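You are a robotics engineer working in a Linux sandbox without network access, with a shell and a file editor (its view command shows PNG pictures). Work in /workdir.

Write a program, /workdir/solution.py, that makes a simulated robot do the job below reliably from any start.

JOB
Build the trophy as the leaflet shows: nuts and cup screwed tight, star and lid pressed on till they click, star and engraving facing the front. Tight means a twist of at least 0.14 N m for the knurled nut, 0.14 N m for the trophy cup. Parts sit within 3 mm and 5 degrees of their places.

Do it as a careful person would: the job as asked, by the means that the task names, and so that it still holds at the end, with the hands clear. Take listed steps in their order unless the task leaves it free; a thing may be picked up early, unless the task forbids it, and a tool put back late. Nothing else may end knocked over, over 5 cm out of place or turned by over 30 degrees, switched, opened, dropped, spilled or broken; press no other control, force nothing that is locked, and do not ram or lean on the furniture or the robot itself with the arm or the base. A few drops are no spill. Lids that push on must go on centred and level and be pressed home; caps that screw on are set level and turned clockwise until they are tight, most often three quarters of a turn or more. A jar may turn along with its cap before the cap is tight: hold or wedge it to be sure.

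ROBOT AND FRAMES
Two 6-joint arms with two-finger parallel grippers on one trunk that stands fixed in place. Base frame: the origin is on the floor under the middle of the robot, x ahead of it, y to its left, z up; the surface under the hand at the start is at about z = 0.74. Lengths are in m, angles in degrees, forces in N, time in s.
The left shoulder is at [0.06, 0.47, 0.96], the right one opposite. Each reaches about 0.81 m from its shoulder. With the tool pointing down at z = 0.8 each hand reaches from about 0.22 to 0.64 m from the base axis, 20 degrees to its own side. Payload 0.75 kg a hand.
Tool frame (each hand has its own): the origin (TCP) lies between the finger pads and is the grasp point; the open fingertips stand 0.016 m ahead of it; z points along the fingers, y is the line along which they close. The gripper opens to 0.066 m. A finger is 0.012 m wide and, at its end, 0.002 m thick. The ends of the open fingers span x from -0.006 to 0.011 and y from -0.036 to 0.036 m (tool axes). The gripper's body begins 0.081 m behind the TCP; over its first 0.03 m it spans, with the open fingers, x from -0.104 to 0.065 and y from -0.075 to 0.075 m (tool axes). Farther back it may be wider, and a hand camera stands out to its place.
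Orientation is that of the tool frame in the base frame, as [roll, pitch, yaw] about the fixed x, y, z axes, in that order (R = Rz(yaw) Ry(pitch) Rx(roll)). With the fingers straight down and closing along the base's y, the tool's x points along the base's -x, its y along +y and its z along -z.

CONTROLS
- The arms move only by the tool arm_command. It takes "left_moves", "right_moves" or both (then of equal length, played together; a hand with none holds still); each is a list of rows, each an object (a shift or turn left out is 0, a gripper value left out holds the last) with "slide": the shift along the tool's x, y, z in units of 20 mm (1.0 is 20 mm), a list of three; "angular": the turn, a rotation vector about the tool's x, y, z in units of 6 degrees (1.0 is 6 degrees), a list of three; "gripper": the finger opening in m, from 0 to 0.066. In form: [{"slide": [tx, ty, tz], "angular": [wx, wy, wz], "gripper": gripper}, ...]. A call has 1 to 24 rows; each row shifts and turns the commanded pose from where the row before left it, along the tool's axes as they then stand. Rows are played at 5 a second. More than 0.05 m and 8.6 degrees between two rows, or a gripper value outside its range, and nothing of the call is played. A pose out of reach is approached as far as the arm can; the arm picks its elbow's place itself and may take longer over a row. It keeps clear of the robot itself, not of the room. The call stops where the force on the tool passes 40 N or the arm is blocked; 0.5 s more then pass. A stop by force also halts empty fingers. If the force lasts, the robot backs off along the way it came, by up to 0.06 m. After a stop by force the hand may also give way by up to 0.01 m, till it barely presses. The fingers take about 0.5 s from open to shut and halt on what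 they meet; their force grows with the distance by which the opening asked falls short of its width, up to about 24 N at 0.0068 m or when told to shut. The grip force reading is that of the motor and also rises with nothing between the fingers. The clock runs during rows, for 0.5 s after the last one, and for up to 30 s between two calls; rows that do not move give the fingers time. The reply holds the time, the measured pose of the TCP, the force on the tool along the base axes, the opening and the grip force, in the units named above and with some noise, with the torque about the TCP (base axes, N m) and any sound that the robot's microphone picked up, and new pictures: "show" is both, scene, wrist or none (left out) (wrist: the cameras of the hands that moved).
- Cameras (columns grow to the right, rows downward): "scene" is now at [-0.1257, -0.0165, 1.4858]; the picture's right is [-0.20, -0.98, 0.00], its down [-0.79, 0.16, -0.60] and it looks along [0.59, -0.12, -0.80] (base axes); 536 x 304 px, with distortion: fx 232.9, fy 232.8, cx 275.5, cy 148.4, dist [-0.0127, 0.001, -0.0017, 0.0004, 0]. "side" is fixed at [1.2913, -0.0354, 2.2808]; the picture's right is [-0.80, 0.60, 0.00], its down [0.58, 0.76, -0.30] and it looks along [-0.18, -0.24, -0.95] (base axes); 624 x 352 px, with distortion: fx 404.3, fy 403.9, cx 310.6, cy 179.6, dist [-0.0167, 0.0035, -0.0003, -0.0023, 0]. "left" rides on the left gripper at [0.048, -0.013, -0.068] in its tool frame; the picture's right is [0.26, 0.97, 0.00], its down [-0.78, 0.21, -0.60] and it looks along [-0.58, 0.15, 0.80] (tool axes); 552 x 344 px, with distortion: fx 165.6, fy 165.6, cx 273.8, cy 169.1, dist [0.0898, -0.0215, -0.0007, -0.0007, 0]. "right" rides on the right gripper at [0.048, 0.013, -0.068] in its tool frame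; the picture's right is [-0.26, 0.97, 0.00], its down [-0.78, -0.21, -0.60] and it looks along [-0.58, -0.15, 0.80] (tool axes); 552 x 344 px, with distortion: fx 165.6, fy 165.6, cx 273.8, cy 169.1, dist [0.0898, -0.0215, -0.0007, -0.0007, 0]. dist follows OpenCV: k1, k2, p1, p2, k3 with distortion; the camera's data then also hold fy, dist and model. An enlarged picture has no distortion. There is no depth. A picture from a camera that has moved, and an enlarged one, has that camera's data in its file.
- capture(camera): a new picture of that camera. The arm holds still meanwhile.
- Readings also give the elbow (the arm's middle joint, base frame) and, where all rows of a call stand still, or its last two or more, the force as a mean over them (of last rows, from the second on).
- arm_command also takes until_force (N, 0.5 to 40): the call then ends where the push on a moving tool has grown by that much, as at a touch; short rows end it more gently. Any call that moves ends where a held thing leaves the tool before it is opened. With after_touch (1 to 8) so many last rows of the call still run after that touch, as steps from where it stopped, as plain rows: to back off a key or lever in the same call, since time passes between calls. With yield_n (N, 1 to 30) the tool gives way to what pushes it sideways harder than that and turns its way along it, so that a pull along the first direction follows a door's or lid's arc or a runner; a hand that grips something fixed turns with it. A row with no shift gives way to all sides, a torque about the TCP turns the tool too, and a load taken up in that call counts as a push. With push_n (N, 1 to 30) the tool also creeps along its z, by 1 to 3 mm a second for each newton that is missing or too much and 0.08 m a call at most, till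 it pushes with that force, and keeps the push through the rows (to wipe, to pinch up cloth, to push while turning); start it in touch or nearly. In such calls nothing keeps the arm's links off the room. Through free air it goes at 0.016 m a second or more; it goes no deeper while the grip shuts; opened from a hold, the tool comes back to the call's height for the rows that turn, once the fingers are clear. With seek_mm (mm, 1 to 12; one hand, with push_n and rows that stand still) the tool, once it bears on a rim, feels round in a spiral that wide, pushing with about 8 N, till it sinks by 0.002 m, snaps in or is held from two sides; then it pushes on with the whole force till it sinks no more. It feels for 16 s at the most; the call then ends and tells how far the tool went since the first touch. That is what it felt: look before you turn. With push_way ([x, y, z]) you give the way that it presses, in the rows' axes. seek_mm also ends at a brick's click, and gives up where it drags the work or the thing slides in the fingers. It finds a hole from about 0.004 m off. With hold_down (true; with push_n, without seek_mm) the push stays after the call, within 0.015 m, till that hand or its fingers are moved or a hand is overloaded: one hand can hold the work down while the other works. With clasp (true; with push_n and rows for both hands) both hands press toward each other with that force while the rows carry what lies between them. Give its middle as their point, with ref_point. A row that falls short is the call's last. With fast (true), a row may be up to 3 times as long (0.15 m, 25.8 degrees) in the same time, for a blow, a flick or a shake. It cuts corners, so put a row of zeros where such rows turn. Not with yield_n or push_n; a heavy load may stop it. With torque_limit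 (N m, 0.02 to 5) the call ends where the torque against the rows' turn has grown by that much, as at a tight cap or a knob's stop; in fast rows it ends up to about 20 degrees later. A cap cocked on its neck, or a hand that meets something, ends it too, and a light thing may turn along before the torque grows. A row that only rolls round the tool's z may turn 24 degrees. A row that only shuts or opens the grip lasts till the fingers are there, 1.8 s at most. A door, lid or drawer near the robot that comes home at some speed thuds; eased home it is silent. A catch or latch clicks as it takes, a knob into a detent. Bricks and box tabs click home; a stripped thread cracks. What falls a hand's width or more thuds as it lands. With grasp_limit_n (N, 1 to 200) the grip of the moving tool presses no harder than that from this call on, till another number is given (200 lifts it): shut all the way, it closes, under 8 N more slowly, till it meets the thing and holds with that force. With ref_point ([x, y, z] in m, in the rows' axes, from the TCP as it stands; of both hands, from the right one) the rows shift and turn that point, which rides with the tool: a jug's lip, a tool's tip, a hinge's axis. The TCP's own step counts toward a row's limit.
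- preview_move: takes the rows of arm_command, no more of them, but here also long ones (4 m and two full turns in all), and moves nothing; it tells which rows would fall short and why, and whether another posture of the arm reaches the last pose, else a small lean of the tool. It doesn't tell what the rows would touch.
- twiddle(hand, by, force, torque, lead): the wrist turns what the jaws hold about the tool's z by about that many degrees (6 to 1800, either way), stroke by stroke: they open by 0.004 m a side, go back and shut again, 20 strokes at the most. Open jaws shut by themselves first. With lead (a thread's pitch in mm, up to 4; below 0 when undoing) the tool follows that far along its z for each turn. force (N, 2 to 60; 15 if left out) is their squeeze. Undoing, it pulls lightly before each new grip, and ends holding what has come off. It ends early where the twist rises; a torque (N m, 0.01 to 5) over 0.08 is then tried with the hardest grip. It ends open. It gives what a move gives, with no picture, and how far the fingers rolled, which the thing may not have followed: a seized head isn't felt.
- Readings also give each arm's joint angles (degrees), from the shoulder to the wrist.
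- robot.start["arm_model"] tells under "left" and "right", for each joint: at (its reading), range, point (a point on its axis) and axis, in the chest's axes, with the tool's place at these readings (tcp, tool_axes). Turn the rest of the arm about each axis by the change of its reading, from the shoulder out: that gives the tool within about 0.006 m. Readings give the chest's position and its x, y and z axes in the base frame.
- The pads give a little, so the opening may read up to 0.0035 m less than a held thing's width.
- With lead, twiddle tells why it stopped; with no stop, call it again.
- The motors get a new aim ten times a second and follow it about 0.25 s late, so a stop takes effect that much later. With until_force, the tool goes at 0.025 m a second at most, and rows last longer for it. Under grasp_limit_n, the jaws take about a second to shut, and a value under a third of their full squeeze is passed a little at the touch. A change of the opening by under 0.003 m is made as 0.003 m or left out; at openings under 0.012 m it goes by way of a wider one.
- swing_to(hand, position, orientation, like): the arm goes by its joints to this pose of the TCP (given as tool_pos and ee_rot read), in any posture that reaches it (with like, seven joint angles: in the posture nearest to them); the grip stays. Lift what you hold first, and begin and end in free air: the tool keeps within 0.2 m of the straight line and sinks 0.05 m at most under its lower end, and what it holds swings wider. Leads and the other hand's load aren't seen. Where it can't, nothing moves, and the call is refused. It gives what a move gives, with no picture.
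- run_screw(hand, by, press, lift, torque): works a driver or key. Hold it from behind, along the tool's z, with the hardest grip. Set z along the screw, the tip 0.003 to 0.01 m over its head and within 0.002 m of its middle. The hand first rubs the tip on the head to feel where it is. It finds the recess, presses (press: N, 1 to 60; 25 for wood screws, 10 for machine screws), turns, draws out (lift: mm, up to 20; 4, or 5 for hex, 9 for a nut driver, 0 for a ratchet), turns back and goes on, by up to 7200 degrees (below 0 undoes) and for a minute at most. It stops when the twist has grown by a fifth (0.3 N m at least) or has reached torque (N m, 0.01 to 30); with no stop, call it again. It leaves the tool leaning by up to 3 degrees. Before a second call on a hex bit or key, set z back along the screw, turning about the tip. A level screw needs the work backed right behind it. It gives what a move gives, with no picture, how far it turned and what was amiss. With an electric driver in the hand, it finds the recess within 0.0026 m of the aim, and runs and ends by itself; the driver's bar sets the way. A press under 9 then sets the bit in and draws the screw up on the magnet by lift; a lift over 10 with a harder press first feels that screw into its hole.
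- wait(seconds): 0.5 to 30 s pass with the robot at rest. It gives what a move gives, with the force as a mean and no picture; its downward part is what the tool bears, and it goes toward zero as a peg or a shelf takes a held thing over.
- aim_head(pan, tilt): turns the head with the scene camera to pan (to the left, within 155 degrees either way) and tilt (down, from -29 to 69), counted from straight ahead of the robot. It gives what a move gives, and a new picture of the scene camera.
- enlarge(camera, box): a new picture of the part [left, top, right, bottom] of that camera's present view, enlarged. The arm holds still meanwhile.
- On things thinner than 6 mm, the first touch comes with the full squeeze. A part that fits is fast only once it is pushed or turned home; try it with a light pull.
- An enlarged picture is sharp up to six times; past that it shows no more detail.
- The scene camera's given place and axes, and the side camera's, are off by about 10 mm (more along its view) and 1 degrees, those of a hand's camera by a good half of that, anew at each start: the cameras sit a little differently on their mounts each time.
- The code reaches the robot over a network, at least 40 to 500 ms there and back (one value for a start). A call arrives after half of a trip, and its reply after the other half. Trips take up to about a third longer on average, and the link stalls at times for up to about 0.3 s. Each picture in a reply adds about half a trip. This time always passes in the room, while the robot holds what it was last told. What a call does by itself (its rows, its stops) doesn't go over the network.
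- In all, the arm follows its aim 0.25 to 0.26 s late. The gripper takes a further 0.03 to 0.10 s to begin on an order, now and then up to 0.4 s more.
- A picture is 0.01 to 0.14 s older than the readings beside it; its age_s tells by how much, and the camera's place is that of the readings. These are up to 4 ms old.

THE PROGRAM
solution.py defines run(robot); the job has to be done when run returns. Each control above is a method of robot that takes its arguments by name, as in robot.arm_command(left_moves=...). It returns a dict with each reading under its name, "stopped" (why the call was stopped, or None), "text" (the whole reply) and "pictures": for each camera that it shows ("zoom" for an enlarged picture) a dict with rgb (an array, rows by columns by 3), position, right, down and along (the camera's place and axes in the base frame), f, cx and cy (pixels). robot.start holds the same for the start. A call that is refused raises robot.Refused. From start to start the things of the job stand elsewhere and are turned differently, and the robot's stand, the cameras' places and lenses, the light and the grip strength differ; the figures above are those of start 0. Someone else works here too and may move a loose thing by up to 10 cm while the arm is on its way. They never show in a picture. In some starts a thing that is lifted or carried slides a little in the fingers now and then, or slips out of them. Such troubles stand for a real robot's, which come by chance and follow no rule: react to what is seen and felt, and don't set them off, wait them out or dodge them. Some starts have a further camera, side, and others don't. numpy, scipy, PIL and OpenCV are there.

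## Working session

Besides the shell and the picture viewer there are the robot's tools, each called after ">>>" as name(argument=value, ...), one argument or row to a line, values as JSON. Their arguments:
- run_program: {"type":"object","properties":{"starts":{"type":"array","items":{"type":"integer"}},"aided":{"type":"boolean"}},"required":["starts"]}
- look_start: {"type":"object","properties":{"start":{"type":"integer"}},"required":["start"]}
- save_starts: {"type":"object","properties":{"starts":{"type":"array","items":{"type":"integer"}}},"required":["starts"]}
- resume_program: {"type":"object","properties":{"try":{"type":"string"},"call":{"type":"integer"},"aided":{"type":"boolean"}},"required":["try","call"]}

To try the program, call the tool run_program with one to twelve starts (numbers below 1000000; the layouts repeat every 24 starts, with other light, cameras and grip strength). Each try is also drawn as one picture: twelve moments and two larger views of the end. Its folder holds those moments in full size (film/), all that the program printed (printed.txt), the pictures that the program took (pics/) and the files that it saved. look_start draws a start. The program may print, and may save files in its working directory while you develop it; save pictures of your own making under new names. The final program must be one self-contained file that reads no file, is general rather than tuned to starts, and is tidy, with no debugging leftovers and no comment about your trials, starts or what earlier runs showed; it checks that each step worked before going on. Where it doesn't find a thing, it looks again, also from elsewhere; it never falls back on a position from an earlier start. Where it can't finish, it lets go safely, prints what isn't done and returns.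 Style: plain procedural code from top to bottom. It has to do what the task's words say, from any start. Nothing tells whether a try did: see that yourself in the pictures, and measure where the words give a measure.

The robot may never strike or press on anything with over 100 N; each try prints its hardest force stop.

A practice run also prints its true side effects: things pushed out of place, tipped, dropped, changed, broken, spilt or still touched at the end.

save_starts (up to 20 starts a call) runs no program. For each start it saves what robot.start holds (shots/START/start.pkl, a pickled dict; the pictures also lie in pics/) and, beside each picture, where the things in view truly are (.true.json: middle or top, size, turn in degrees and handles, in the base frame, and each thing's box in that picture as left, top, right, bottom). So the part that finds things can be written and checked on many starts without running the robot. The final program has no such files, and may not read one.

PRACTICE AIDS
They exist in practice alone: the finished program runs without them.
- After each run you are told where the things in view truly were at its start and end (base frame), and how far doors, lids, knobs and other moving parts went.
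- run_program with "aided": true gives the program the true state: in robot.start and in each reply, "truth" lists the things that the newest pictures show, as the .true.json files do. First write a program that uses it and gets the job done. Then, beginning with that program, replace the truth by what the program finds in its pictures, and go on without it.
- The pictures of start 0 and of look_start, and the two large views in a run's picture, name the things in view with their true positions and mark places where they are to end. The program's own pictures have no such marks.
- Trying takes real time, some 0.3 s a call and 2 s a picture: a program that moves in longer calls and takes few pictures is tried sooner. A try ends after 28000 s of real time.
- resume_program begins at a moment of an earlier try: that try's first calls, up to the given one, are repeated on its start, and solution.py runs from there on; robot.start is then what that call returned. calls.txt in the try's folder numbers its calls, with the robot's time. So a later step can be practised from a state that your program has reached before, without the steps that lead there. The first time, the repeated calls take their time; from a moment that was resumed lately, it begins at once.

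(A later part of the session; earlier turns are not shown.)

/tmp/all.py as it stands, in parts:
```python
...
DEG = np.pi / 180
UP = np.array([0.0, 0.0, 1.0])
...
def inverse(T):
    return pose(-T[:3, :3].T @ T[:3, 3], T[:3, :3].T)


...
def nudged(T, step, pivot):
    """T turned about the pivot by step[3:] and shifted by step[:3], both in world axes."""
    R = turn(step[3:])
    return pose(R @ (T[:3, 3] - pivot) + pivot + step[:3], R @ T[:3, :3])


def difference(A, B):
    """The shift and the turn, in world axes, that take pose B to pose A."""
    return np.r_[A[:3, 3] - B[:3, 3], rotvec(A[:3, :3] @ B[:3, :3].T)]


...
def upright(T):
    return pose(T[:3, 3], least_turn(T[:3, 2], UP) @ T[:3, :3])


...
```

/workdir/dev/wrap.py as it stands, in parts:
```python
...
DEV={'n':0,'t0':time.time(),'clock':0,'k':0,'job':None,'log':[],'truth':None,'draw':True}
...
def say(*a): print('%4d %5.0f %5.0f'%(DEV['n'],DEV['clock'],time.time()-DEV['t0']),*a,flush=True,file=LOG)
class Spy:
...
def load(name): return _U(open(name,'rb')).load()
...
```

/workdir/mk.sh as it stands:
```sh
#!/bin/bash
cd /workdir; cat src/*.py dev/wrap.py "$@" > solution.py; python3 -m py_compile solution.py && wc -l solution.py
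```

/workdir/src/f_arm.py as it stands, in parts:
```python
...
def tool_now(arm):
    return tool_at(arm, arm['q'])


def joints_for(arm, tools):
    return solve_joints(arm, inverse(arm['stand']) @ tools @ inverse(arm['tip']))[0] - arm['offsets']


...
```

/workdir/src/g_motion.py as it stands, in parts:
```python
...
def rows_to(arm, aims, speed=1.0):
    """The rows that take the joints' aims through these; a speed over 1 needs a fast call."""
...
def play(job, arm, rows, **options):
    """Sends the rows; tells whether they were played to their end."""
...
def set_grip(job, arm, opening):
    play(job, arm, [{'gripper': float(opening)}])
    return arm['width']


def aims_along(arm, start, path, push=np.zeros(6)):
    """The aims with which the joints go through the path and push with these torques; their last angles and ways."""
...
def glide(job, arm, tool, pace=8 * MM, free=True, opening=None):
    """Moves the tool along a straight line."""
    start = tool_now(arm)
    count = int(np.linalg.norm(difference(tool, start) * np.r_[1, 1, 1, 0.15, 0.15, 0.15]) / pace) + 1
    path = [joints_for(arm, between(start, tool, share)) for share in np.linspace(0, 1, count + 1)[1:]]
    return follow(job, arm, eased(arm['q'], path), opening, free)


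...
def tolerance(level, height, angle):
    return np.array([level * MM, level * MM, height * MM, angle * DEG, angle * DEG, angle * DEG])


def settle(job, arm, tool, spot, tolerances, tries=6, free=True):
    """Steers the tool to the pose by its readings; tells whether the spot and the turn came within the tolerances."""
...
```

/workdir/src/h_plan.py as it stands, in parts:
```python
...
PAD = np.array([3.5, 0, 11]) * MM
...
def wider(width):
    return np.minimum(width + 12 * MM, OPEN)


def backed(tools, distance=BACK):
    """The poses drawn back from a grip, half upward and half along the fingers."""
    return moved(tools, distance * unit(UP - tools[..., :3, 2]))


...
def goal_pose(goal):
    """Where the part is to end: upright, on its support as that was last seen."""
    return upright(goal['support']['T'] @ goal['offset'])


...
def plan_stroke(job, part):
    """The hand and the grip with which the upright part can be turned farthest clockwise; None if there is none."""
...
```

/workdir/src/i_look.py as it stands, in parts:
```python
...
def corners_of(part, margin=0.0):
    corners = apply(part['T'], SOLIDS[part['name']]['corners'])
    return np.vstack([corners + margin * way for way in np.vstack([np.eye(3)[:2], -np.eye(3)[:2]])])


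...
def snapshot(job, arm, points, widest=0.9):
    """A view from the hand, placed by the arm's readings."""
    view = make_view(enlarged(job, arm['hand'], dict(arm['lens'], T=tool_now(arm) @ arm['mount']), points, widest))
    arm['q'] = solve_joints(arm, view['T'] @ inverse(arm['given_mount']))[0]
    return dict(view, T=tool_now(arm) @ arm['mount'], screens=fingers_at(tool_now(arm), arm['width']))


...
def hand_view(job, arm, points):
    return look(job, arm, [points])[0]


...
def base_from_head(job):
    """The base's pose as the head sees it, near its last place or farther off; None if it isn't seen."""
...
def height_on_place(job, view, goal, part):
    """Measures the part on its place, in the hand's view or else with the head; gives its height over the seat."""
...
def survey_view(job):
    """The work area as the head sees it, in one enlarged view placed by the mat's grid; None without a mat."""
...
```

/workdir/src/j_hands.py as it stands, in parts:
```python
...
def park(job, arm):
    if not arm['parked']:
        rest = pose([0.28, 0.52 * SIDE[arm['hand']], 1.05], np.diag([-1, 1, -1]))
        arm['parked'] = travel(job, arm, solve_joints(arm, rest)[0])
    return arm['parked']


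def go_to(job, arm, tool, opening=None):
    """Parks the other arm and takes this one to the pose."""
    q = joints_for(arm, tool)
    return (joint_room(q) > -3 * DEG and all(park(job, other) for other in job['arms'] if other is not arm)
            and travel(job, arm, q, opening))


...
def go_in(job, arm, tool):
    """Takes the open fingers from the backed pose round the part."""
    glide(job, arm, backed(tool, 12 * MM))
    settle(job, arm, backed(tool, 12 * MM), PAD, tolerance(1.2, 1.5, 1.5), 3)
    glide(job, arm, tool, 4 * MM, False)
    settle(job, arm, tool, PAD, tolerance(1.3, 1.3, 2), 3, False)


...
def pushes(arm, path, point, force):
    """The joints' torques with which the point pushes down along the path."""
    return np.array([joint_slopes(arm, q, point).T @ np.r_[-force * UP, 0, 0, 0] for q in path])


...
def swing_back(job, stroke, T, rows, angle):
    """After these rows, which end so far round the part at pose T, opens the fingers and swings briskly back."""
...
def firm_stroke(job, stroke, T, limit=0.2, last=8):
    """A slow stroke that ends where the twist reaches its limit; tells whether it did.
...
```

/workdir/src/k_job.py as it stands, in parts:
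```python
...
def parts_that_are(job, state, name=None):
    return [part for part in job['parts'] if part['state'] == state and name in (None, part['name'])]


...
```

```bash
cd /workdir; cat src/h_plan.py
```

```text
# ---------------------------------------------------------------- planning
# The pads take a part at one of its holds: (point on the part, width there, how awkward it is), in millimetres.

PAD = np.array([3.5, 0, 11]) * MM
HOLDS = {'foot': [((0, 0, 7.3), 46, 0)], 'riser': [((0, 0, 7.3), 36, 0)], 'collar': [((0, 0, 7.3), 38, 0)],
         'nut': [((0, 0, 9), 24.2, 0)], 'short column': [((0, 0, 18), 25.6, 0)],
         'tall column': [((0, 0, 35), 33.2, 0), ((0, 0, 55), 33.2, 0.2)], 'cup': [((0, 0, 54), 54, 0)],
         'lid': [((0, 0, 28.5), 15.8, 0)], 'star': [((0, 0, 9.5), 25, 0)],
         'deck': [((0, 0, 38), 5, 0), ((0, 0, 58), 5, 0.3)],
         'plate': [((0, y, 23), 4, abs(y) / 60) for y in (-30, -15, 0, 15, 30)]}
HEADINGS = {'star': range(18, 180, 36), 'deck': range(0, 180, 7), 'plate': (90, 270)}
BACK = 0.045
LIFT = 0.030
RELAY_COST = 3.0
STROKES = (4, 7, 11, 14)
# For what is screwed on: the openings of a light and a firm grip, the turn per row and the push of a quick stroke,
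# and the height over the seat from which the strokes are firm.
SCREWS = {'nut': {'light': 20.7 * MM, 'firm': 0.0, 'pace': 21 * DEG, 'push': 0.0, 'near': 0.45 * MM},
          'cup': {'light': 49.5 * MM, 'firm': 49.5 * MM, 'pace': 9 * DEG, 'push': 2.0, 'near': 1.5 * MM}}
JOINT_RANGE = np.array([[-170, 170], [-95, 67], [26, 160], [-150, 150], [14, 122], [-172, 172]]) * DEG


def distance_field(solid, step):
    low, high = solid['corners'].min(0) - 0.03, solid['corners'].max(0) + 0.03
    grid = np.stack(np.meshgrid(*[np.arange(a, b, step) for a, b in zip(low, high)], indexing='ij'), -1)
    gaps = [np.min([(layer @ p['planes'][:, :3].T + p['planes'][:, 3]).max(-1) for p in solid['pieces']], axis=0)
            for layer in grid]
    return {'low': low - step / 2, 'step': step, 'gaps': np.array(gaps, np.float32)}


def clearances(solid, poses, points):
    """For each pose of the solid its distance from the nearest of the points, up to 30 mm."""
    if 'field' not in solid:
        solid['field'] = distance_field(solid, (solid['radius'] + 0.03) / 60)
    field, gaps = solid['field'], np.full(len(poses), 0.03)
    for first in range(0, len(poses), 100):
        some = poses[first:first + 100]
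        middles = some[:, :3, :3] @ solid['middle'] + some[:, :3, 3]
        which, near = np.nonzero(cdist(middles, points) < solid['radius'] + 0.03)
        local = np.einsum('ni,nij->nj', points[near] - some[which, :3, 3], some[which, :3, :3])
        cells = ((local - field['low']) / field['step']).astype(int).clip(0, np.array(field['gaps'].shape) - 1)
        np.minimum.at(gaps, first + which, field['gaps'][tuple(cells.T)].astype(float))
    return gaps


def heights(solid, poses):
    """For each pose of the solid the height of its lowest corner over the mat or the table."""
    corners = poses[:, :3, :3] @ solid['corners'].T + poses[:, :3, 3:]
    on_mat = np.all(np.abs(corners[:, :2]) < MAT_HALF[:, None] + MM, axis=1)
    return (corners[:, 2] - np.where(on_mat, 0, TABLE_Z)).min(1)


def moved(poses, shifts):
    poses = poses.copy()
    poses[..., :3, 3] += shifts
    return poses


def forearms(arm, q):
    q, poses = q + arm['offsets'], np.tile(np.eye(4), (len(q), 1, 1))
    poses[:, :3, :3] = spin(2, q[:, 0]) @ spin(1, q[:, 1] + q[:, 2])
    upper = (spin(2, q[:, 0]) @ spin(1, q[:, 1] + arm['crook']))[:, :, 2]
    return arm['stand'] @ moved(poses, arm['shoulder'] + upper * arm['upper'] + poses[:, :3, 2] * arm['fore'])


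def trunk_gaps(arm, tools):
    """For each pose the room between the hand and the robot's own deck and shoulder mounts."""
    tools = inverse(arm['stand']) @ tools
    x, y, z = np.moveaxis(tools[:, :3, :3] @ HAND_BODY[arm['hand']]['skin'].T + tools[:, :3, 3:], 1, 0)
    return np.minimum(np.maximum(x - 0.185, z - 0.860), np.maximum(np.hypot(x - 0.06, np.abs(y) - 0.47) - 0.12, z - 0.93)).min(1)


def hand_gaps(arm, tools, q, openings, points, slack=0.0):
    """The room that hand and forearm have to spare in each pose; the fingertips may come close to the ground."""
    body = HAND_BODY[arm['hand']]
    fingers = {side: moved(tools, side * tools[:, :3, 1] * openings[:, None] / 2) for side in FINGERS}
    gaps = np.minimum(heights(body, tools) - 4 * MM, 3 * trunk_gaps(arm, tools)) + slack
    gaps[np.minimum(*[heights(FINGERS[side], fingers[side]) for side in FINGERS]) < 0.2 * MM - slack] = -MM
    for solid, poses, margin in [(FINGERS[side], fingers[side], 1.5 * MM) for side in FINGERS] + [
            (body, tools, 4 * MM), (FOREARM, forearms(arm, q), 8 * MM)]:
        if len(points):
            gaps[gaps > 0] = np.minimum(gaps[gaps > 0], clearances(solid, poses[gaps > 0], points) - margin + slack)
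    return gaps


def joint_room(q):
    return np.minimum(q - JOINT_RANGE[:, 0], JOINT_RANGE[:, 1] - q).min(-1)


def pose_costs(arm, tools, openings, points):
    """How awkward each pose is, from 0 to 4, by its nearness to the joints' limits and to things; else infinite."""
    q, costs = joints_for(arm, tools), np.full(len(tools), np.inf)
    room = joint_room(q)
    live = room > 0
    gaps = hand_gaps(arm, tools[live], q[live], openings[live], points)
    costs[live] = np.where(gaps > 0, 2 * np.exp(-room[live] / (9 * DEG)) + 2 * np.exp(-np.abs(gaps) / (5 * MM)), np.inf)
    return costs


def symmetries(name):
    angles = range(0, 360, 10 if name in ROUND else 360 if name == 'plate' else 180)
    alike = [pose(R=spin(2, angle * DEG)) for angle in angles]
    if name in REVERSIBLE:
        alike += [pose(2 * SOLIDS[name]['middle'], spin(0, np.pi)) @ T for T in alike]
    return np.array(alike)


def grips_of(name):
    """The kinds of grip on a part, as poses of the tool in the part's frame, with their widths and costs."""
    kinds = []
    for (point, width, cost), heading, lean, over in product(HOLDS[name], HEADINGS.get(name, [0]),
                                                             np.arange(0, 136, 5), (0, 1)):
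        R = spin(2, heading * DEG) @ spin(1, -lean * DEG) @ np.diag([-1, 1, -1]) @ spin(2, over * np.pi)
        kinds.append((pose(np.array(point) * MM - R @ PAD, R), width * MM, cost + lean / 100 + 0.7 * over))
    tools, widths, costs = (np.array(column) for column in zip(*kinds))
    clear = np.ones(len(tools), bool)
    for side, finger in FINGERS.items():
        fingers = moved(tools, side * tools[:, :3, 1] * widths[:, None] / 2)
        clear &= clearances(finger, fingers, SOLIDS[name]['skin']) > -1.2 * MM
    return {'tools': tools[clear], 'widths': widths[clear], 'costs': costs[clear]}


def wider(width):
    return np.minimum(width + 12 * MM, OPEN)


def backed(tools, distance=BACK):
    """The poses drawn back from a grip, half upward and half along the fingers."""
    return moved(tools, distance * unit(UP - tools[..., :3, 2]))


def grip_costs(arm, name, grips, T, rise, points):
    """Costs, by kind of grip and symmetry, of coming to the part at pose T and of raising or lowering it there."""
    alike = symmetries(name)
    tools = (T @ alike[None] @ grips['tools'][:, None]).reshape(-1, 4, 4)
    widths, costs = np.repeat(grips['widths'], len(alike)), np.zeros(len(tools))
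    with_part = np.vstack([points, apply(T, SOLIDS[name]['skin'])]) if len(points) else points
    lifts = np.linspace(rise, 0, int(rise / 0.035) + 2)[:-1] if len(points) else [rise]
    backs = (0, BACK, BACK / 3, 2 * BACK / 3) if len(points) else (0, BACK)
    for back, lift in [(back, 0) for back in backs] + [(0, lift) for lift in lifts]:
        live = np.isfinite(costs)
        at = moved(backed(tools[live], back), lift * UP)
        costs[live] = np.maximum(costs[live], pose_costs(arm, at, widths[live], points) if lift
                                 else pose_costs(arm, at, wider(widths[live]), with_part))
    return costs.reshape(-1, len(alike))


def goal_pose(goal):
    """Where the part is to end: upright, on its support as that was last seen."""
    return upright(goal['support']['T'] @ goal['offset'])


def goal_costs(arm, grips, goal, points):
    costs = grip_costs(arm, goal['name'], grips, goal_pose(goal), goal['entry'] + 12 * MM, points)
    if goal['finish'] == 'screw':
        costs[:, :36] = np.max([np.roll(costs[:, :36], step, axis=1) for step in range(6)], axis=0)
        costs[:, 36:] = np.inf
    return costs


def obstacles(job, without=None):
    """Points on all that stands on the table, and along the mat's rim."""
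    rim = MAT_ROWS[MAT_ROWS[:, 6] == 0, :3] - 2.5 * MM * UP
    return np.vstack([rim] + [apply(T, solid['skin']) for solid, T in bodies_of(job, without)])


def has_room(job, arm, tool, opening, without=None):
    """Whether the hand can take the pose, if only just."""
    q, points = joints_for(arm, tool), obstacles(job, without)
    return joint_room(q) > -4 * DEG and hand_gaps(arm, tool[None], q[None], np.array([opening]), points, 2 * MM)[0] > 0


def relay_poses(part, points):
    """Poses on the free spots of the mat in which the part can be set down for another grip."""
    name, solid = part['name'], SOLIDS[part['name']]
    rests = [np.eye(3)] if name in ROUND else [spin(2, yaw * DEG) for yaw in range(0, 180, 30)]
    if abs(part['T'][2, 2]) < 0.7:
        rests += [spin(2, yaw * DEG) @ spin(1, tilt * DEG) for tilt, _ in USUAL_RESTS.get(name, []) if tilt
                  for yaw in range(0, 180 if name in REVERSIBLE else 360, 30)]
    standing, poses = points[points[:, 2] > 0, :2], []
    for x, y, R in product(np.arange(-0.24, -0.05, 0.05), np.arange(-0.36, 0.37, 0.045), rests):
        T = pose([x, y, 0] - R @ solid['middle'], R)
        T = shifted(T, -UP * apply(T, solid['corners'])[:, 2].min())
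        outline = apply(T, solid['corners'][::3])[:, :2]
        near = standing[np.abs(standing - [x, y]).max(1) < solid['radius'] + 0.02]
        if name != 'plate' and outline[:, 0].min() > 2 * MM - MAT_HALF[0] and cdist(outline, near).min(initial=1) > 0.02:
            poses.append(T)
    return poses


def best_relay(arms, name, grips, takes, ends, poses, points, limit):
    """The set-down with which the easiest way to the goal, by one or two set-downs, begins: (cost, pose, costs)."""
    def costs_at(T, among):
        return np.array([grip_costs(arm, name, grips, T, LIFT, among) for arm in arms])

    table, checked = np.array([costs_at(T, points[:0]).min(2) for T in poses]), {}
    while poses:
        last = (table + ends).min((1, 2))
        onward = (table + last[:, None, None]).min(0) + grips['costs'] + RELAY_COST
        totals = (table + takes).min((1, 2)) + RELAY_COST + np.minimum(last, (table + onward).min((1, 2)))
        best = totals.argmin()
        if totals[best] >= limit or len(checked) > 25:
            break
        if best in checked:
            return totals[best], poses[best], checked[best]
        checked[best] = costs_at(poses[best], points)
        table[best] = checked[best].min(2)
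    return np.inf, None, None


def plan_move(job, parts, goals):
    """The first move on the easiest way to bring one of the parts to one of the goals; None if there is no way."""
    arms, name, options = job['arms'], parts[0]['name'], []
    grips, alike = grips_of(name), symmetries(name)
    tables = []
    for part in parts:
        points = obstacles(job, part)
        takes = np.array([grip_costs(arm, name, grips, part['T'], LIFT, points) for arm in arms])
        ends = [np.array([goal_costs(arm, grips, goal, points) for arm in arms]) for goal in goals]
        tables.append((part, points, takes, ends))
        options += [((takes.min(2) + end.min(2) + grips['costs']).min(), part, takes, goal, goal_pose(goal), end)
                    for goal, end in zip(goals, ends)]
    for part, points, takes, ends in tables:
        limit = min(option[0] for option in options)
        if limit > RELAY_COST + 2.5:
            cost, T, end = best_relay(arms, name, grips, takes.min(2) + grips['costs'],
                                      np.min(ends, axis=(0, 3)) + grips['costs'], relay_poses(part, points), points, limit)
            options.append((cost, part, takes, None, T, end))
    cost, part, takes, goal, T, end = min(options, key=lambda option: option[0])
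    if not np.isfinite(cost):
        return None
    hand, kind = np.unravel_index((takes.min(2) + end.min(2) + grips['costs']).argmin(), takes.shape[:2])
    part['T'] = part['T'] @ alike[takes[hand, kind].argmin()]
    return {'arm': arms[hand], 'part': part, 'grip': grips['tools'][kind], 'width': grips['widths'][kind],
            'opening': wider(grips['widths'][kind]),
            'goal': goal, 'rest': T, 'turn': alike[end[hand, kind].argmin()], 'cost': cost}


def plan_stroke(job, part):
    """The hand and the grip with which the upright part can be turned farthest clockwise; None if there is none."""
    name, points, options = part['name'], obstacles(job, part), []
    grips, alike = grips_of(name), symmetries(name)[:36]
    for arm in job['arms']:
        costs = grip_costs(arm, name, grips, part['T'], 0, points)[:, :36]
        q = joints_for(arm, part['T'] @ alike[None] @ grips['tools'][:, None])
        costs[np.abs(q - np.roll(q, 1, axis=1)).max(2) > 35 * DEG] = np.inf
        for steps in STROKES:
            worst = np.max([np.roll(costs, step, axis=1) for step in range(steps + 1)], axis=0)
            totals = worst + grips['costs'][:, None] + 30 / steps + 0.5 * arm['parked']
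            kind, first = np.unravel_index(totals.argmin(), totals.shape)
            options.append({'cost': totals.min(), 'arm': arm, 'grip': alike[first] @ grips['tools'][kind],
                            'width': grips['widths'][kind], 'angle': steps * 10 * DEG})
    best = min(options, key=lambda option: option['cost'])
    return dict(best, **SCREWS[name]) if np.isfinite(best['cost']) else None


def path_gaps(arm, path, opening, points):
    tools = np.array([tool_at(arm, q) for q in path])
    gaps = hand_gaps(arm, tools, np.array(path), np.full(len(path), opening), points)
    lowest = np.minimum(*[heights(solid, tools @ T) for solid, T in fingers_at(np.eye(4), opening)])
    if arm['held']:
        solid, poses = SOLIDS[arm['held']['name']], tools @ arm['held']['in hand']
        gaps = np.minimum(gaps, np.minimum(heights(solid, poses), clearances(solid, poses, points)))
    return np.minimum(gaps, lowest), tools[:, :3, 3]


def route(job, arm, end, opening):
    """Corners of a way of the joints to the end that keeps clear of things, raised and drawn in as needed."""
    start, points, ways = arm['q'], obstacles(job), []
    for first, second, tuck in product((0, 5, 11, 20, 32), (0, 5, 11, 20, 32), (0, 20, 45)):
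        vias = [q + np.array([0, -up - tuck, 1.5 * tuck, 0, 0, 0]) * DEG for q, up in ((start, first), (end, second))]
        corners = [start] + [q for q, up in zip(vias, (first, second)) if up + tuck] + [end]
        if all(q[1] > JOINT_RANGE[1, 0] and q[2] < JOINT_RANGE[2, 1] for q in vias):
            ways.append((np.linalg.norm(np.diff(corners, axis=0) * [1, 1, 0.6, 0.3, 0.3, 0.2], axis=1).sum(), corners))
    best = (-np.inf, None)
    for _, corners in sorted(ways, key=lambda way: way[0]):
        gaps, places = path_gaps(arm, [start] + joint_steps(arm, corners, 0.012, 4 * DEG), opening, points)
        gone = np.r_[0, np.cumsum(np.linalg.norm(np.diff(places, axis=0), axis=1))]
        wanted = np.minimum(np.minimum(gaps[0] + 0.15 * gone, gaps[-1] + 0.15 * (gone[-1] - gone)) - 2.5 * MM, 0.020)
        shortfalls = np.minimum(gaps - wanted, 0) / np.maximum(wanted, 3 * MM)
        if shortfalls.min() == 0:
            return corners
        merit = shortfalls.min() + 0.1 * shortfalls.sum()
        if merit > best[0] + 0.03 and gaps.min() >= min(gaps[0], gaps[-1], 3 * MM) - MM:
            best = (merit, corners)
    return best[1]
```

```bash
cd /workdir; cat src/i_look.py
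```

```text
# ---------------------------------------------------------------- looking

def bodies_of(job, without=None):
    """All that stands on the table, as (solid, pose) pairs."""
    parts = [part for part in job['parts'] if part is not without and part['state'] in ('loose', 'placed')]
    return job['fixtures'] + [(SOLIDS[part['name']], part['T']) for part in parts]


def trophy_frame(job):
    """The trophy's straight-edged parts, which serve as landmarks."""
    return [(SOLIDS[part['name']], part['T']) for part in job['parts']
            if part['state'] == 'placed' and part['name'] in ('base', 'deck')]


def corners_of(part, margin=0.0):
    corners = apply(part['T'], SOLIDS[part['name']]['corners'])
    return np.vstack([corners + margin * way for way in np.vstack([np.eye(3)[:2], -np.eye(3)[:2]])])


def enlarged(job, camera, lens, points, widest):
    """An enlarged picture of the camera that shows the points, as far as they lie in the widest share of its view."""
    pixels = project(lens, points).clip(0, lens['size'])
    share = np.clip(1.1 * (np.ptp(pixels, axis=0) / lens['size']).max(), 0.2, widest)
    half = share * lens['size'] / 2
    middle = ((pixels.min(0) + pixels.max(0)) / 2).clip(half, lens['size'] - half)
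    box = [int(value) for value in np.r_[middle - half, middle + half]]
    return listen(job, job['robot'].enlarge(camera=camera, box=box))['pictures']['zoom']


def snapshot(job, arm, points, widest=0.9):
    """A view from the hand, placed by the arm's readings."""
    view = make_view(enlarged(job, arm['hand'], dict(arm['lens'], T=tool_now(arm) @ arm['mount']), points, widest))
    arm['q'] = solve_joints(arm, view['T'] @ inverse(arm['given_mount']))[0]
    return dict(view, T=tool_now(arm) @ arm['mount'], screens=fingers_at(tool_now(arm), arm['width']))


def held_body(arm):
    return [(SOLIDS[arm['held']['name']], tool_now(arm) @ arm['held']['in hand'])] if arm['held'] else []


def look(job, arm, framings, steady=None):
    """Takes a view for each framing and finds where the hand truly is; gives the views, placed accordingly."""
    views = [snapshot(job, arm, points) for points in framings]
    tool, slopes, bodies = tool_now(arm), error_slopes(arm), bodies_of(job)
    steady = trophy_frame(job) if steady is None else steady
    screened = [dict(view, screens=view['screens'] + held_body(arm)) for view in views]
    for drift in (1, 6):
        doubt = arm['doubt'] + drift ** 2 * np.diag(np.repeat([0, 0, 0, 0.12 * DEG, 0, 0.4 * MM], 3) ** 2)
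        expected = slopes @ doubt @ slopes.T
        tries = int(np.clip(np.trace(expected[:3, :3]) / MM ** 2 * 20, 100, 3500))
        fit = register(screened, bodies, steady, expected, tool[:3, 3], tries)
        if fit['share'] > 0.42 and fit['count'] > 12 and fit['surprise'] < 40:
            arm['doubt'] = doubt
            learn_errors(arm, fit['correction'] @ tool, fit['covariance'])
            return [dict(corrected(view, fit['correction']), sure=True) for view in views]
    return [dict(view, sure=False) for view in views]


def hand_view(job, arm, points):
    return look(job, arm, [points])[0]


def slide_trophy(job, T):
    """Notes that the base, with all that is on it, has slid over the mat to pose T."""
    slide, pivot = difference(T, job['base']['T']) * [1, 1, 0, 0, 0, 1], job['base']['T'][:3, 3]
    for part in job['parts']:
        if part['state'] == 'placed':
            part['T'] = nudged(part['T'], slide, pivot)


def head_view(job, points):
    """An enlarged view from the head, with the arms in it."""
    view = corrected(make_view(enlarged(job, 'scene', job['head'], points, 0.6)), job['head']['correction'])
    for arm in job['arms']:
        view['screens'] += fingers_at(tool_now(arm), arm['width']) + held_body(arm)
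        view['screens'] += [(HAND_BODY[arm['hand']], tool_now(arm)), (FOREARM, forearms(arm, arm['q'][None])[0])]
    return view


def base_from_head(job):
    """The base's pose as the head sees it, near its last place or farther off; None if it isn't seen."""
    base = job['base']
    for reach, tries, share in ((2 * MM, 400, 0.6), (12 * MM, 2500, 0.66), (45 * MM, 8000, 0.7)):
        view = head_view(job, corners_of(base, 0.02 + 2.5 * reach))
        fit = fit_solid([view], SOLIDS['base'], base['T'], on_the_level(reach, reach / 0.2), bodies_of(job, base), tries)
        if fit['count'] < 90 or fit['share'] > share:
            return fit['T'] if fit['count'] >= 90 else None
    return None


def follow_trophy(job, least):
    """Checks with the head that the trophy hasn't slid by more than so much, and else notes where it is now."""
    T, corners = base_from_head(job), SOLIDS['base']['corners']
    if T is not None and np.abs(apply(T, corners) - apply(job['base']['T'], corners)).max() > least:
        slide_trophy(job, T)


def measure_mount(job, arm):
    """Finds where the hand camera truly sits from its views of the fingertips at two openings."""
    views = []
    for opening in (OPEN, 0.028):
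        set_grip(job, arm, opening)
        tips = np.array(list(product((-0.03, 0.03), (-opening / 2 - 0.025, opening / 2 + 0.025), (-0.005, 0.025))))
        view = snapshot(job, arm, apply(tool_now(arm), tips), 0.6)
        views.append(dict(view, T=arm['mount'], opening=arm['width']))

    def rows_of(view, T):
        rows = finger_rows(view['opening'], apply(inverse(T), view['T'][:3, 3]))
        return rows[inside(view, project(view, apply(T, rows[:, :3])))]

    fit = search_pose(views, rows_of, np.eye(4), spread([6 * MM, 4 * MM, 7 * MM], 0.45 * DEG), arm['mount'][:3, 3], 4000, 8)
    if fit['share'] > 0.7:
        arm['mount'] = inverse(fit['T']) @ arm['mount']
    return fit['share'] > 0.7


def nearest_rest(name, T):
    """The pose nearest to T in which the part lies flat on the table, the mat, its support or the base."""
    solid = SOLIDS[name]
    ups = [(spin(1, tilt * DEG) @ spin(2, (roll + half) * DEG))[2] for half in (0, 180)
           for tilt, roll in USUAL_RESTS.get(name, [(0, 0)]) + RARE_RESTS.get(name, []) + [(180, 0)]]
    if name in ROUND:
        ups = [np.r_[np.hypot(*up[:2]) * unit(T[2, :2]), up[2]] for up in ups]
    up = max(ups, key=lambda up: up @ T[2, :3])
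    T = nudged(T, np.r_[0, 0, 0, rotvec(least_turn(T[:3, :3] @ up, UP))], apply(T, solid['middle']))
    lowest = apply(T, solid['corners'])[:, 2].min() + (0.03 * np.ptp(solid['corners'][:, 1]) / 2 if abs(up[2]) < 0.9 else 0)
    levels = np.array([TABLE_Z, 0, BASE_TOP] + [DECK_REST] * (name == 'deck'))
    return shifted(T, (levels[np.abs(levels - lowest).argmin()] - lowest) * UP)


def locate(job, views, part, reach=3 * MM):
    """Measures a part near the place where it is thought to rest; tells whether it is there."""
    solid, T, others = SOLIDS[part['name']], part['T'], bodies_of(job, part)
    sway = (0.8 if abs(T[2, 2]) > 0.997 else 4) * DEG
    fit = fit_solid(views, solid, T, spread([reach, reach, 0.4 * reach], [sway, sway, 4 * DEG]), others, 600)
    if fit['share'] < 0.5 or fit['count'] < 40:
        return False
    part['T'], flat = fit['T'], nearest_rest(part['name'], fit['T'])
    if np.all(np.abs(difference(flat, fit['T'])[2:]) < [3 * MM, 6 * DEG, 6 * DEG, np.pi]):
        tight = spread([2 * MM, 2 * MM, 0.3 * MM], [0.2 * DEG, 0.2 * DEG, 3 * DEG])
        second = fit_solid(views, solid, flat, tight, others, guess=fit['T'])
        part['T'] = second['T'] if second['share'] > 0.85 * fit['share'] else fit['T']
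    return True


def slip_spread(arm, reach):
    """How the held part may have slid: the fingers keep it centred and square to their closing line."""
    part, tool = arm['held'], tool_now(arm)
    lever = np.eye(6)
    lever[:3, 3:] = np.cross(np.eye(3), apply(tool @ part['in hand'], SOLIDS[part['name']]['middle']) - apply(tool, PAD)).T
    axes = lever @ np.kron(np.eye(2), tool[:3, :3])
    return axes @ spread(np.array([1, 0.4, 1]) * reach, np.array([0.6, 1.6, 0.6]) * reach / MM * DEG) @ axes.T


def measure_held(job, arm, views):
    """Measures how the part sits between the fingers; tells whether it is seen there."""
    part, tool, others = arm['held'], tool_now(arm), bodies_of(job)
    solid, T = SOLIDS[part['name']], tool @ part['in hand']
    fits = [fit_solid(views, solid, T, slip_spread(arm, reach * MM), others, tries) for reach, tries in ((1, 400), (4.5, 2000))]
    fit = fits[int(fits[1]['share'] > 1.12 * fits[0]['share'] and fits[1]['count'] > 0.7 * fits[0]['count'])]
    if fit['share'] < 0.5 or fit['count'] < 30:
        return False
    slid = np.linalg.norm(apply(fit['T'], solid['corners']) - apply(T, solid['corners']), axis=1).max()
    fit = fit_solid(views, solid, T, slip_spread(arm, max(0.7 * MM, 0.4 * slid)), others, guess=fit['T'])
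    part['in hand'] = inverse(tool) @ fit['T']
    return True


def height_on_place(job, view, goal, part):
    """Measures the part on its place, in the hand's view or else with the head; gives its height over the seat."""
    solid, others = SOLIDS[part['name']], bodies_of(job, part)
    for from_hand in (True, False):
        views = [view if from_hand else head_view(job, corners_of(part, 0.02))]
        fit = fit_solid(views, solid, part['T'], spread([1.5 * MM, 1.5 * MM, 2.5 * MM], 0.7 * DEG), others, 500)
        if fit['share'] > 0.55 and fit['count'] > 40:
            part['T'] = upright(fit['T'])
            return (part['T'] - goal_pose(goal))[2, 3]
    return None


def take_in(job, view, parts):
    """Looks for these parts in the view and notes where they are, unless that is where they were known to be."""
    known = [body for body in bodies_of(job) if all(body[1] is not part['T'] for part in parts)] + job['blanks']
    for found in find_parts(view, [part['name'] for part in parts], known):
        middle = SOLIDS[found['name']]['middle']
        gaps = [np.inf if part['name'] != found['name'] else 0.05 if part['state'] == 'lost'
                else np.linalg.norm(apply(part['T'], middle) - apply(found['T'], middle)) for part in parts]
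        part = parts[int(np.argmin(gaps))]
        part['T'], part['state'] = found['T'] if min(gaps) > 7 * MM else part['T'], 'loose'
        parts = [other for other in parts if other is not part]


def survey_picture(job, lens):
    tiles = [enlarged(job, 'scene', lens, np.array([[x, y - 0.25, 0], [x, y + 0.25, 0]]), lens['f'] / 1000)
             for x in (-0.285, -0.055) for y in (-0.33, 0, 0.33)]
    return make_view(stitched(tiles))


def survey_view(job):
    """The work area as the head sees it, in one enlarged view placed by the mat's grid; None without a mat."""
    if 'head' in job:
        return corrected(survey_picture(job, job['head']), job['head']['correction'])
    for tilt in (48, 40, 56):
        whole = make_view(job['robot'].aim_head(pan=0, tilt=tilt)['pictures']['scene'])
        mat = find_mat(whole)
        if mat is not None:
            whole = corrected(whole, inverse(mat))
            view = corrected(survey_picture(job, whole), inverse(mat))
            fit = register([view], [], [], spread([6 * MM, 6 * MM, 12 * MM], DEG), np.array([-0.15, 0, 0]), 3000)
            if fit['share'] > 0.4:
                seen = corrected(view, fit['correction'])
                job['head'] = {'T': fit['correction'] @ whole['T'], 'correction': fit['correction'] @ inverse(mat),
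                               'f': whole['f'], 'centre': whole['centre'], 'size': whole['size']}
                for arm in job['arms']:
                    arm['stand'] = shifted(inverse(mat), (seen['T'] - view['T'])[:3, 3] * [1, 1, 0])
                return seen
    return None
```

```bash
cd /workdir; cat > dev/x11.py <<'EOF'
@guarded
def run(robot):
    job,hand,_,_=load('/workdir/runs/026_start9/look_0412.pkl'); job['robot']=Spy(robot); DEV['n']=412
    job['blanks']=[]
    for a in job['arms']: a['stop']=''
    for g in job['goals']: g['move']=None
    stands=[a['stand'] for a in job['arms']]
    for a in job['arms']: park(job,a)
    survey_view(job)
    for a,s in zip(job['arms'],stands): a['stand']=s
    base=job['base']; seen=base_from_head(job)
    for key in ('T','correction'): job['head'][key]=base['T']@inverse(upright(seen))@job['head'][key]
    def start(goal,part):
        s=plan_stroke(job,part); arm=s['arm']
        go_to(job,arm,backed(part['T']@s['grip']),wider(s['width'])); height_on_place(job,hand_view(job,arm,corners_of(part,.02)),goal,part); go_in(job,arm,part['T']@s['grip']); return s,arm
    def check(arm,goal,part): height_on_place(job,snapshot(job,arm,corners_of(part,.02)),goal,part)
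    nut=parts_that_are(job,'placed','nut')[0]; goal=min([g for g in job['goals'] if g['name']=='nut'],key=lambda g:np.linalg.norm((nut['T']-goal_pose(g))[:3,3]))
    s,arm=start(goal,nut); T=nut['T']; axis=T[:3,3]
    for opening in (.034,0,0):
        say('== PROFILE',opening)
        settle(job, arm, T@s['grip'], PAD, tolerance(1.1, 1.5, 2), 2); set_grip(job,arm,opening); t0=tool_now(arm)
        path=[joints_for(arm,nudged(t0,np.r_[0,0,0,-k*3*DEG*UP],axis)) for k in range(1,16)]
        aims=aims_along(arm,arm['q'],path,pushes(arm,path,axis,2))[0]
        for k,aim in enumerate(aims):
            play(job,arm,rows_to(arm,[aim])+[{},{},{}])
            w=arm['wrench']; tq=w[3:]+np.cross(tool_now(arm)[:3,3]-axis,arm['stand'][:3,:3]@w[:3]); r=DEV['log'][-1][3]
            say('P',3*(k+1),'turned %.1f'%(difference(t0,tool_now(arm))[5]/DEG),'width %.1f'%(arm['width']*1000),'ff',r[arm['hand']+'_finger_force'],'w',w,'tz %.2f'%tq[2],'lag',((arm['aim']-arm['q'])/DEG).round(2))
        swing_back(job,s,T,[],45*DEG); check(arm,goal,nut)
    for limit in (.02,.05,.1):
        say('== LADDER',limit); firm_stroke(job,dict(s,angle=45*DEG,firm=0),T,limit,0); check(arm,goal,nut)
    for limit in (.02,.05):
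        say('== LADDER empty',limit); firm_stroke(job,dict(s,angle=45*DEG,firm=.034),T,limit,0)
    glide(job,arm,backed(tool_now(arm)))
EOF
./mk.sh dev/x11.py
```

```text
2190 solution.py
```

>>> resume_program(
  try="026_start9",
  call=412,
  aided=true,
)

```text
start 9: the program ran to its end; ended at 981 s after 98 calls; force stops 0; side effects: none; picture: runs/030_start9/film.png
truly, at the start (base frame, m): wide column foot middle [0.448, -0.038, 0.758], turned -70.0 degrees; tall column middle [0.447, 0.266, 0.787], turned -65.0 degrees; wide column foot middle [0.554, -0.15, 0.758], turned -167.0 degrees; tall column middle [0.653, 0.164, 0.787], turned 117.0 degrees; upper deck middle [0.69, 0.325, 0.799], turned -90.0 degrees; small riser middle [0.529, -0.302, 0.759], turned -159.0 degrees; short column middle [0.486, -0.357, 0.768], turned -89.0 degrees; flat collar middle [0.634, -0.39, 0.756], turned -2.0 degrees; engraved plate middle [0.595, 0.335, 0.768], turned -90.0 degrees; knurled nut middle [0.5, 0.285, 0.758], turned -90.0 degrees; knurled nut middle [0.5, -0.215, 0.758], turned -90.0 degrees; star ornament middle [0.415, 0.067, 0.755], turned -93.0 degrees; trophy cup middle [0.695, -0.165, 0.785], turned -90.0 degrees; trophy lid middle [0.685, -0.252, 0.771], turned 147.0 degrees; trophy base middle [0.56, 0.035, 0.821], turned -90.0 degrees
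truly, at the end (base frame, m): wide column foot middle [0.574, 0.088, 0.788], turned -99.0 degrees; tall column middle [0.575, 0.089, 0.829], turned -140.0 degrees; wide column foot middle [0.572, -0.024, 0.788], turned -106.0 degrees; tall column middle [0.572, -0.024, 0.829], turned 143.0 degrees; upper deck middle [0.573, 0.031, 0.903], turned -91.0 degrees; small riser middle [0.573, 0.032, 0.885], turned -71.0 degrees; short column middle [0.573, 0.031, 0.908], turned -117.0 degrees; flat collar middle [0.573, 0.031, 0.928], turned 60.0 degrees; engraved plate middle [0.519, 0.033, 0.798], turned -91.0 degrees; knurled nut middle [0.5, 0.285, 0.758], turned -90.0 degrees; knurled nut middle [0.573, -0.024, 0.884], turned 38.0 degrees; star ornament middle [0.574, 0.032, 0.813], turned 85.0 degrees; trophy cup middle [0.573, 0.031, 0.971], turned -116.0 degrees; trophy lid middle [0.685, -0.252, 0.771], turned 147.0 degrees; trophy base middle [0.56, 0.032, 0.821], turned -91.0 degrees; red job board middle [0.705, 0.035, 0.75], turned -90.0 degrees
```

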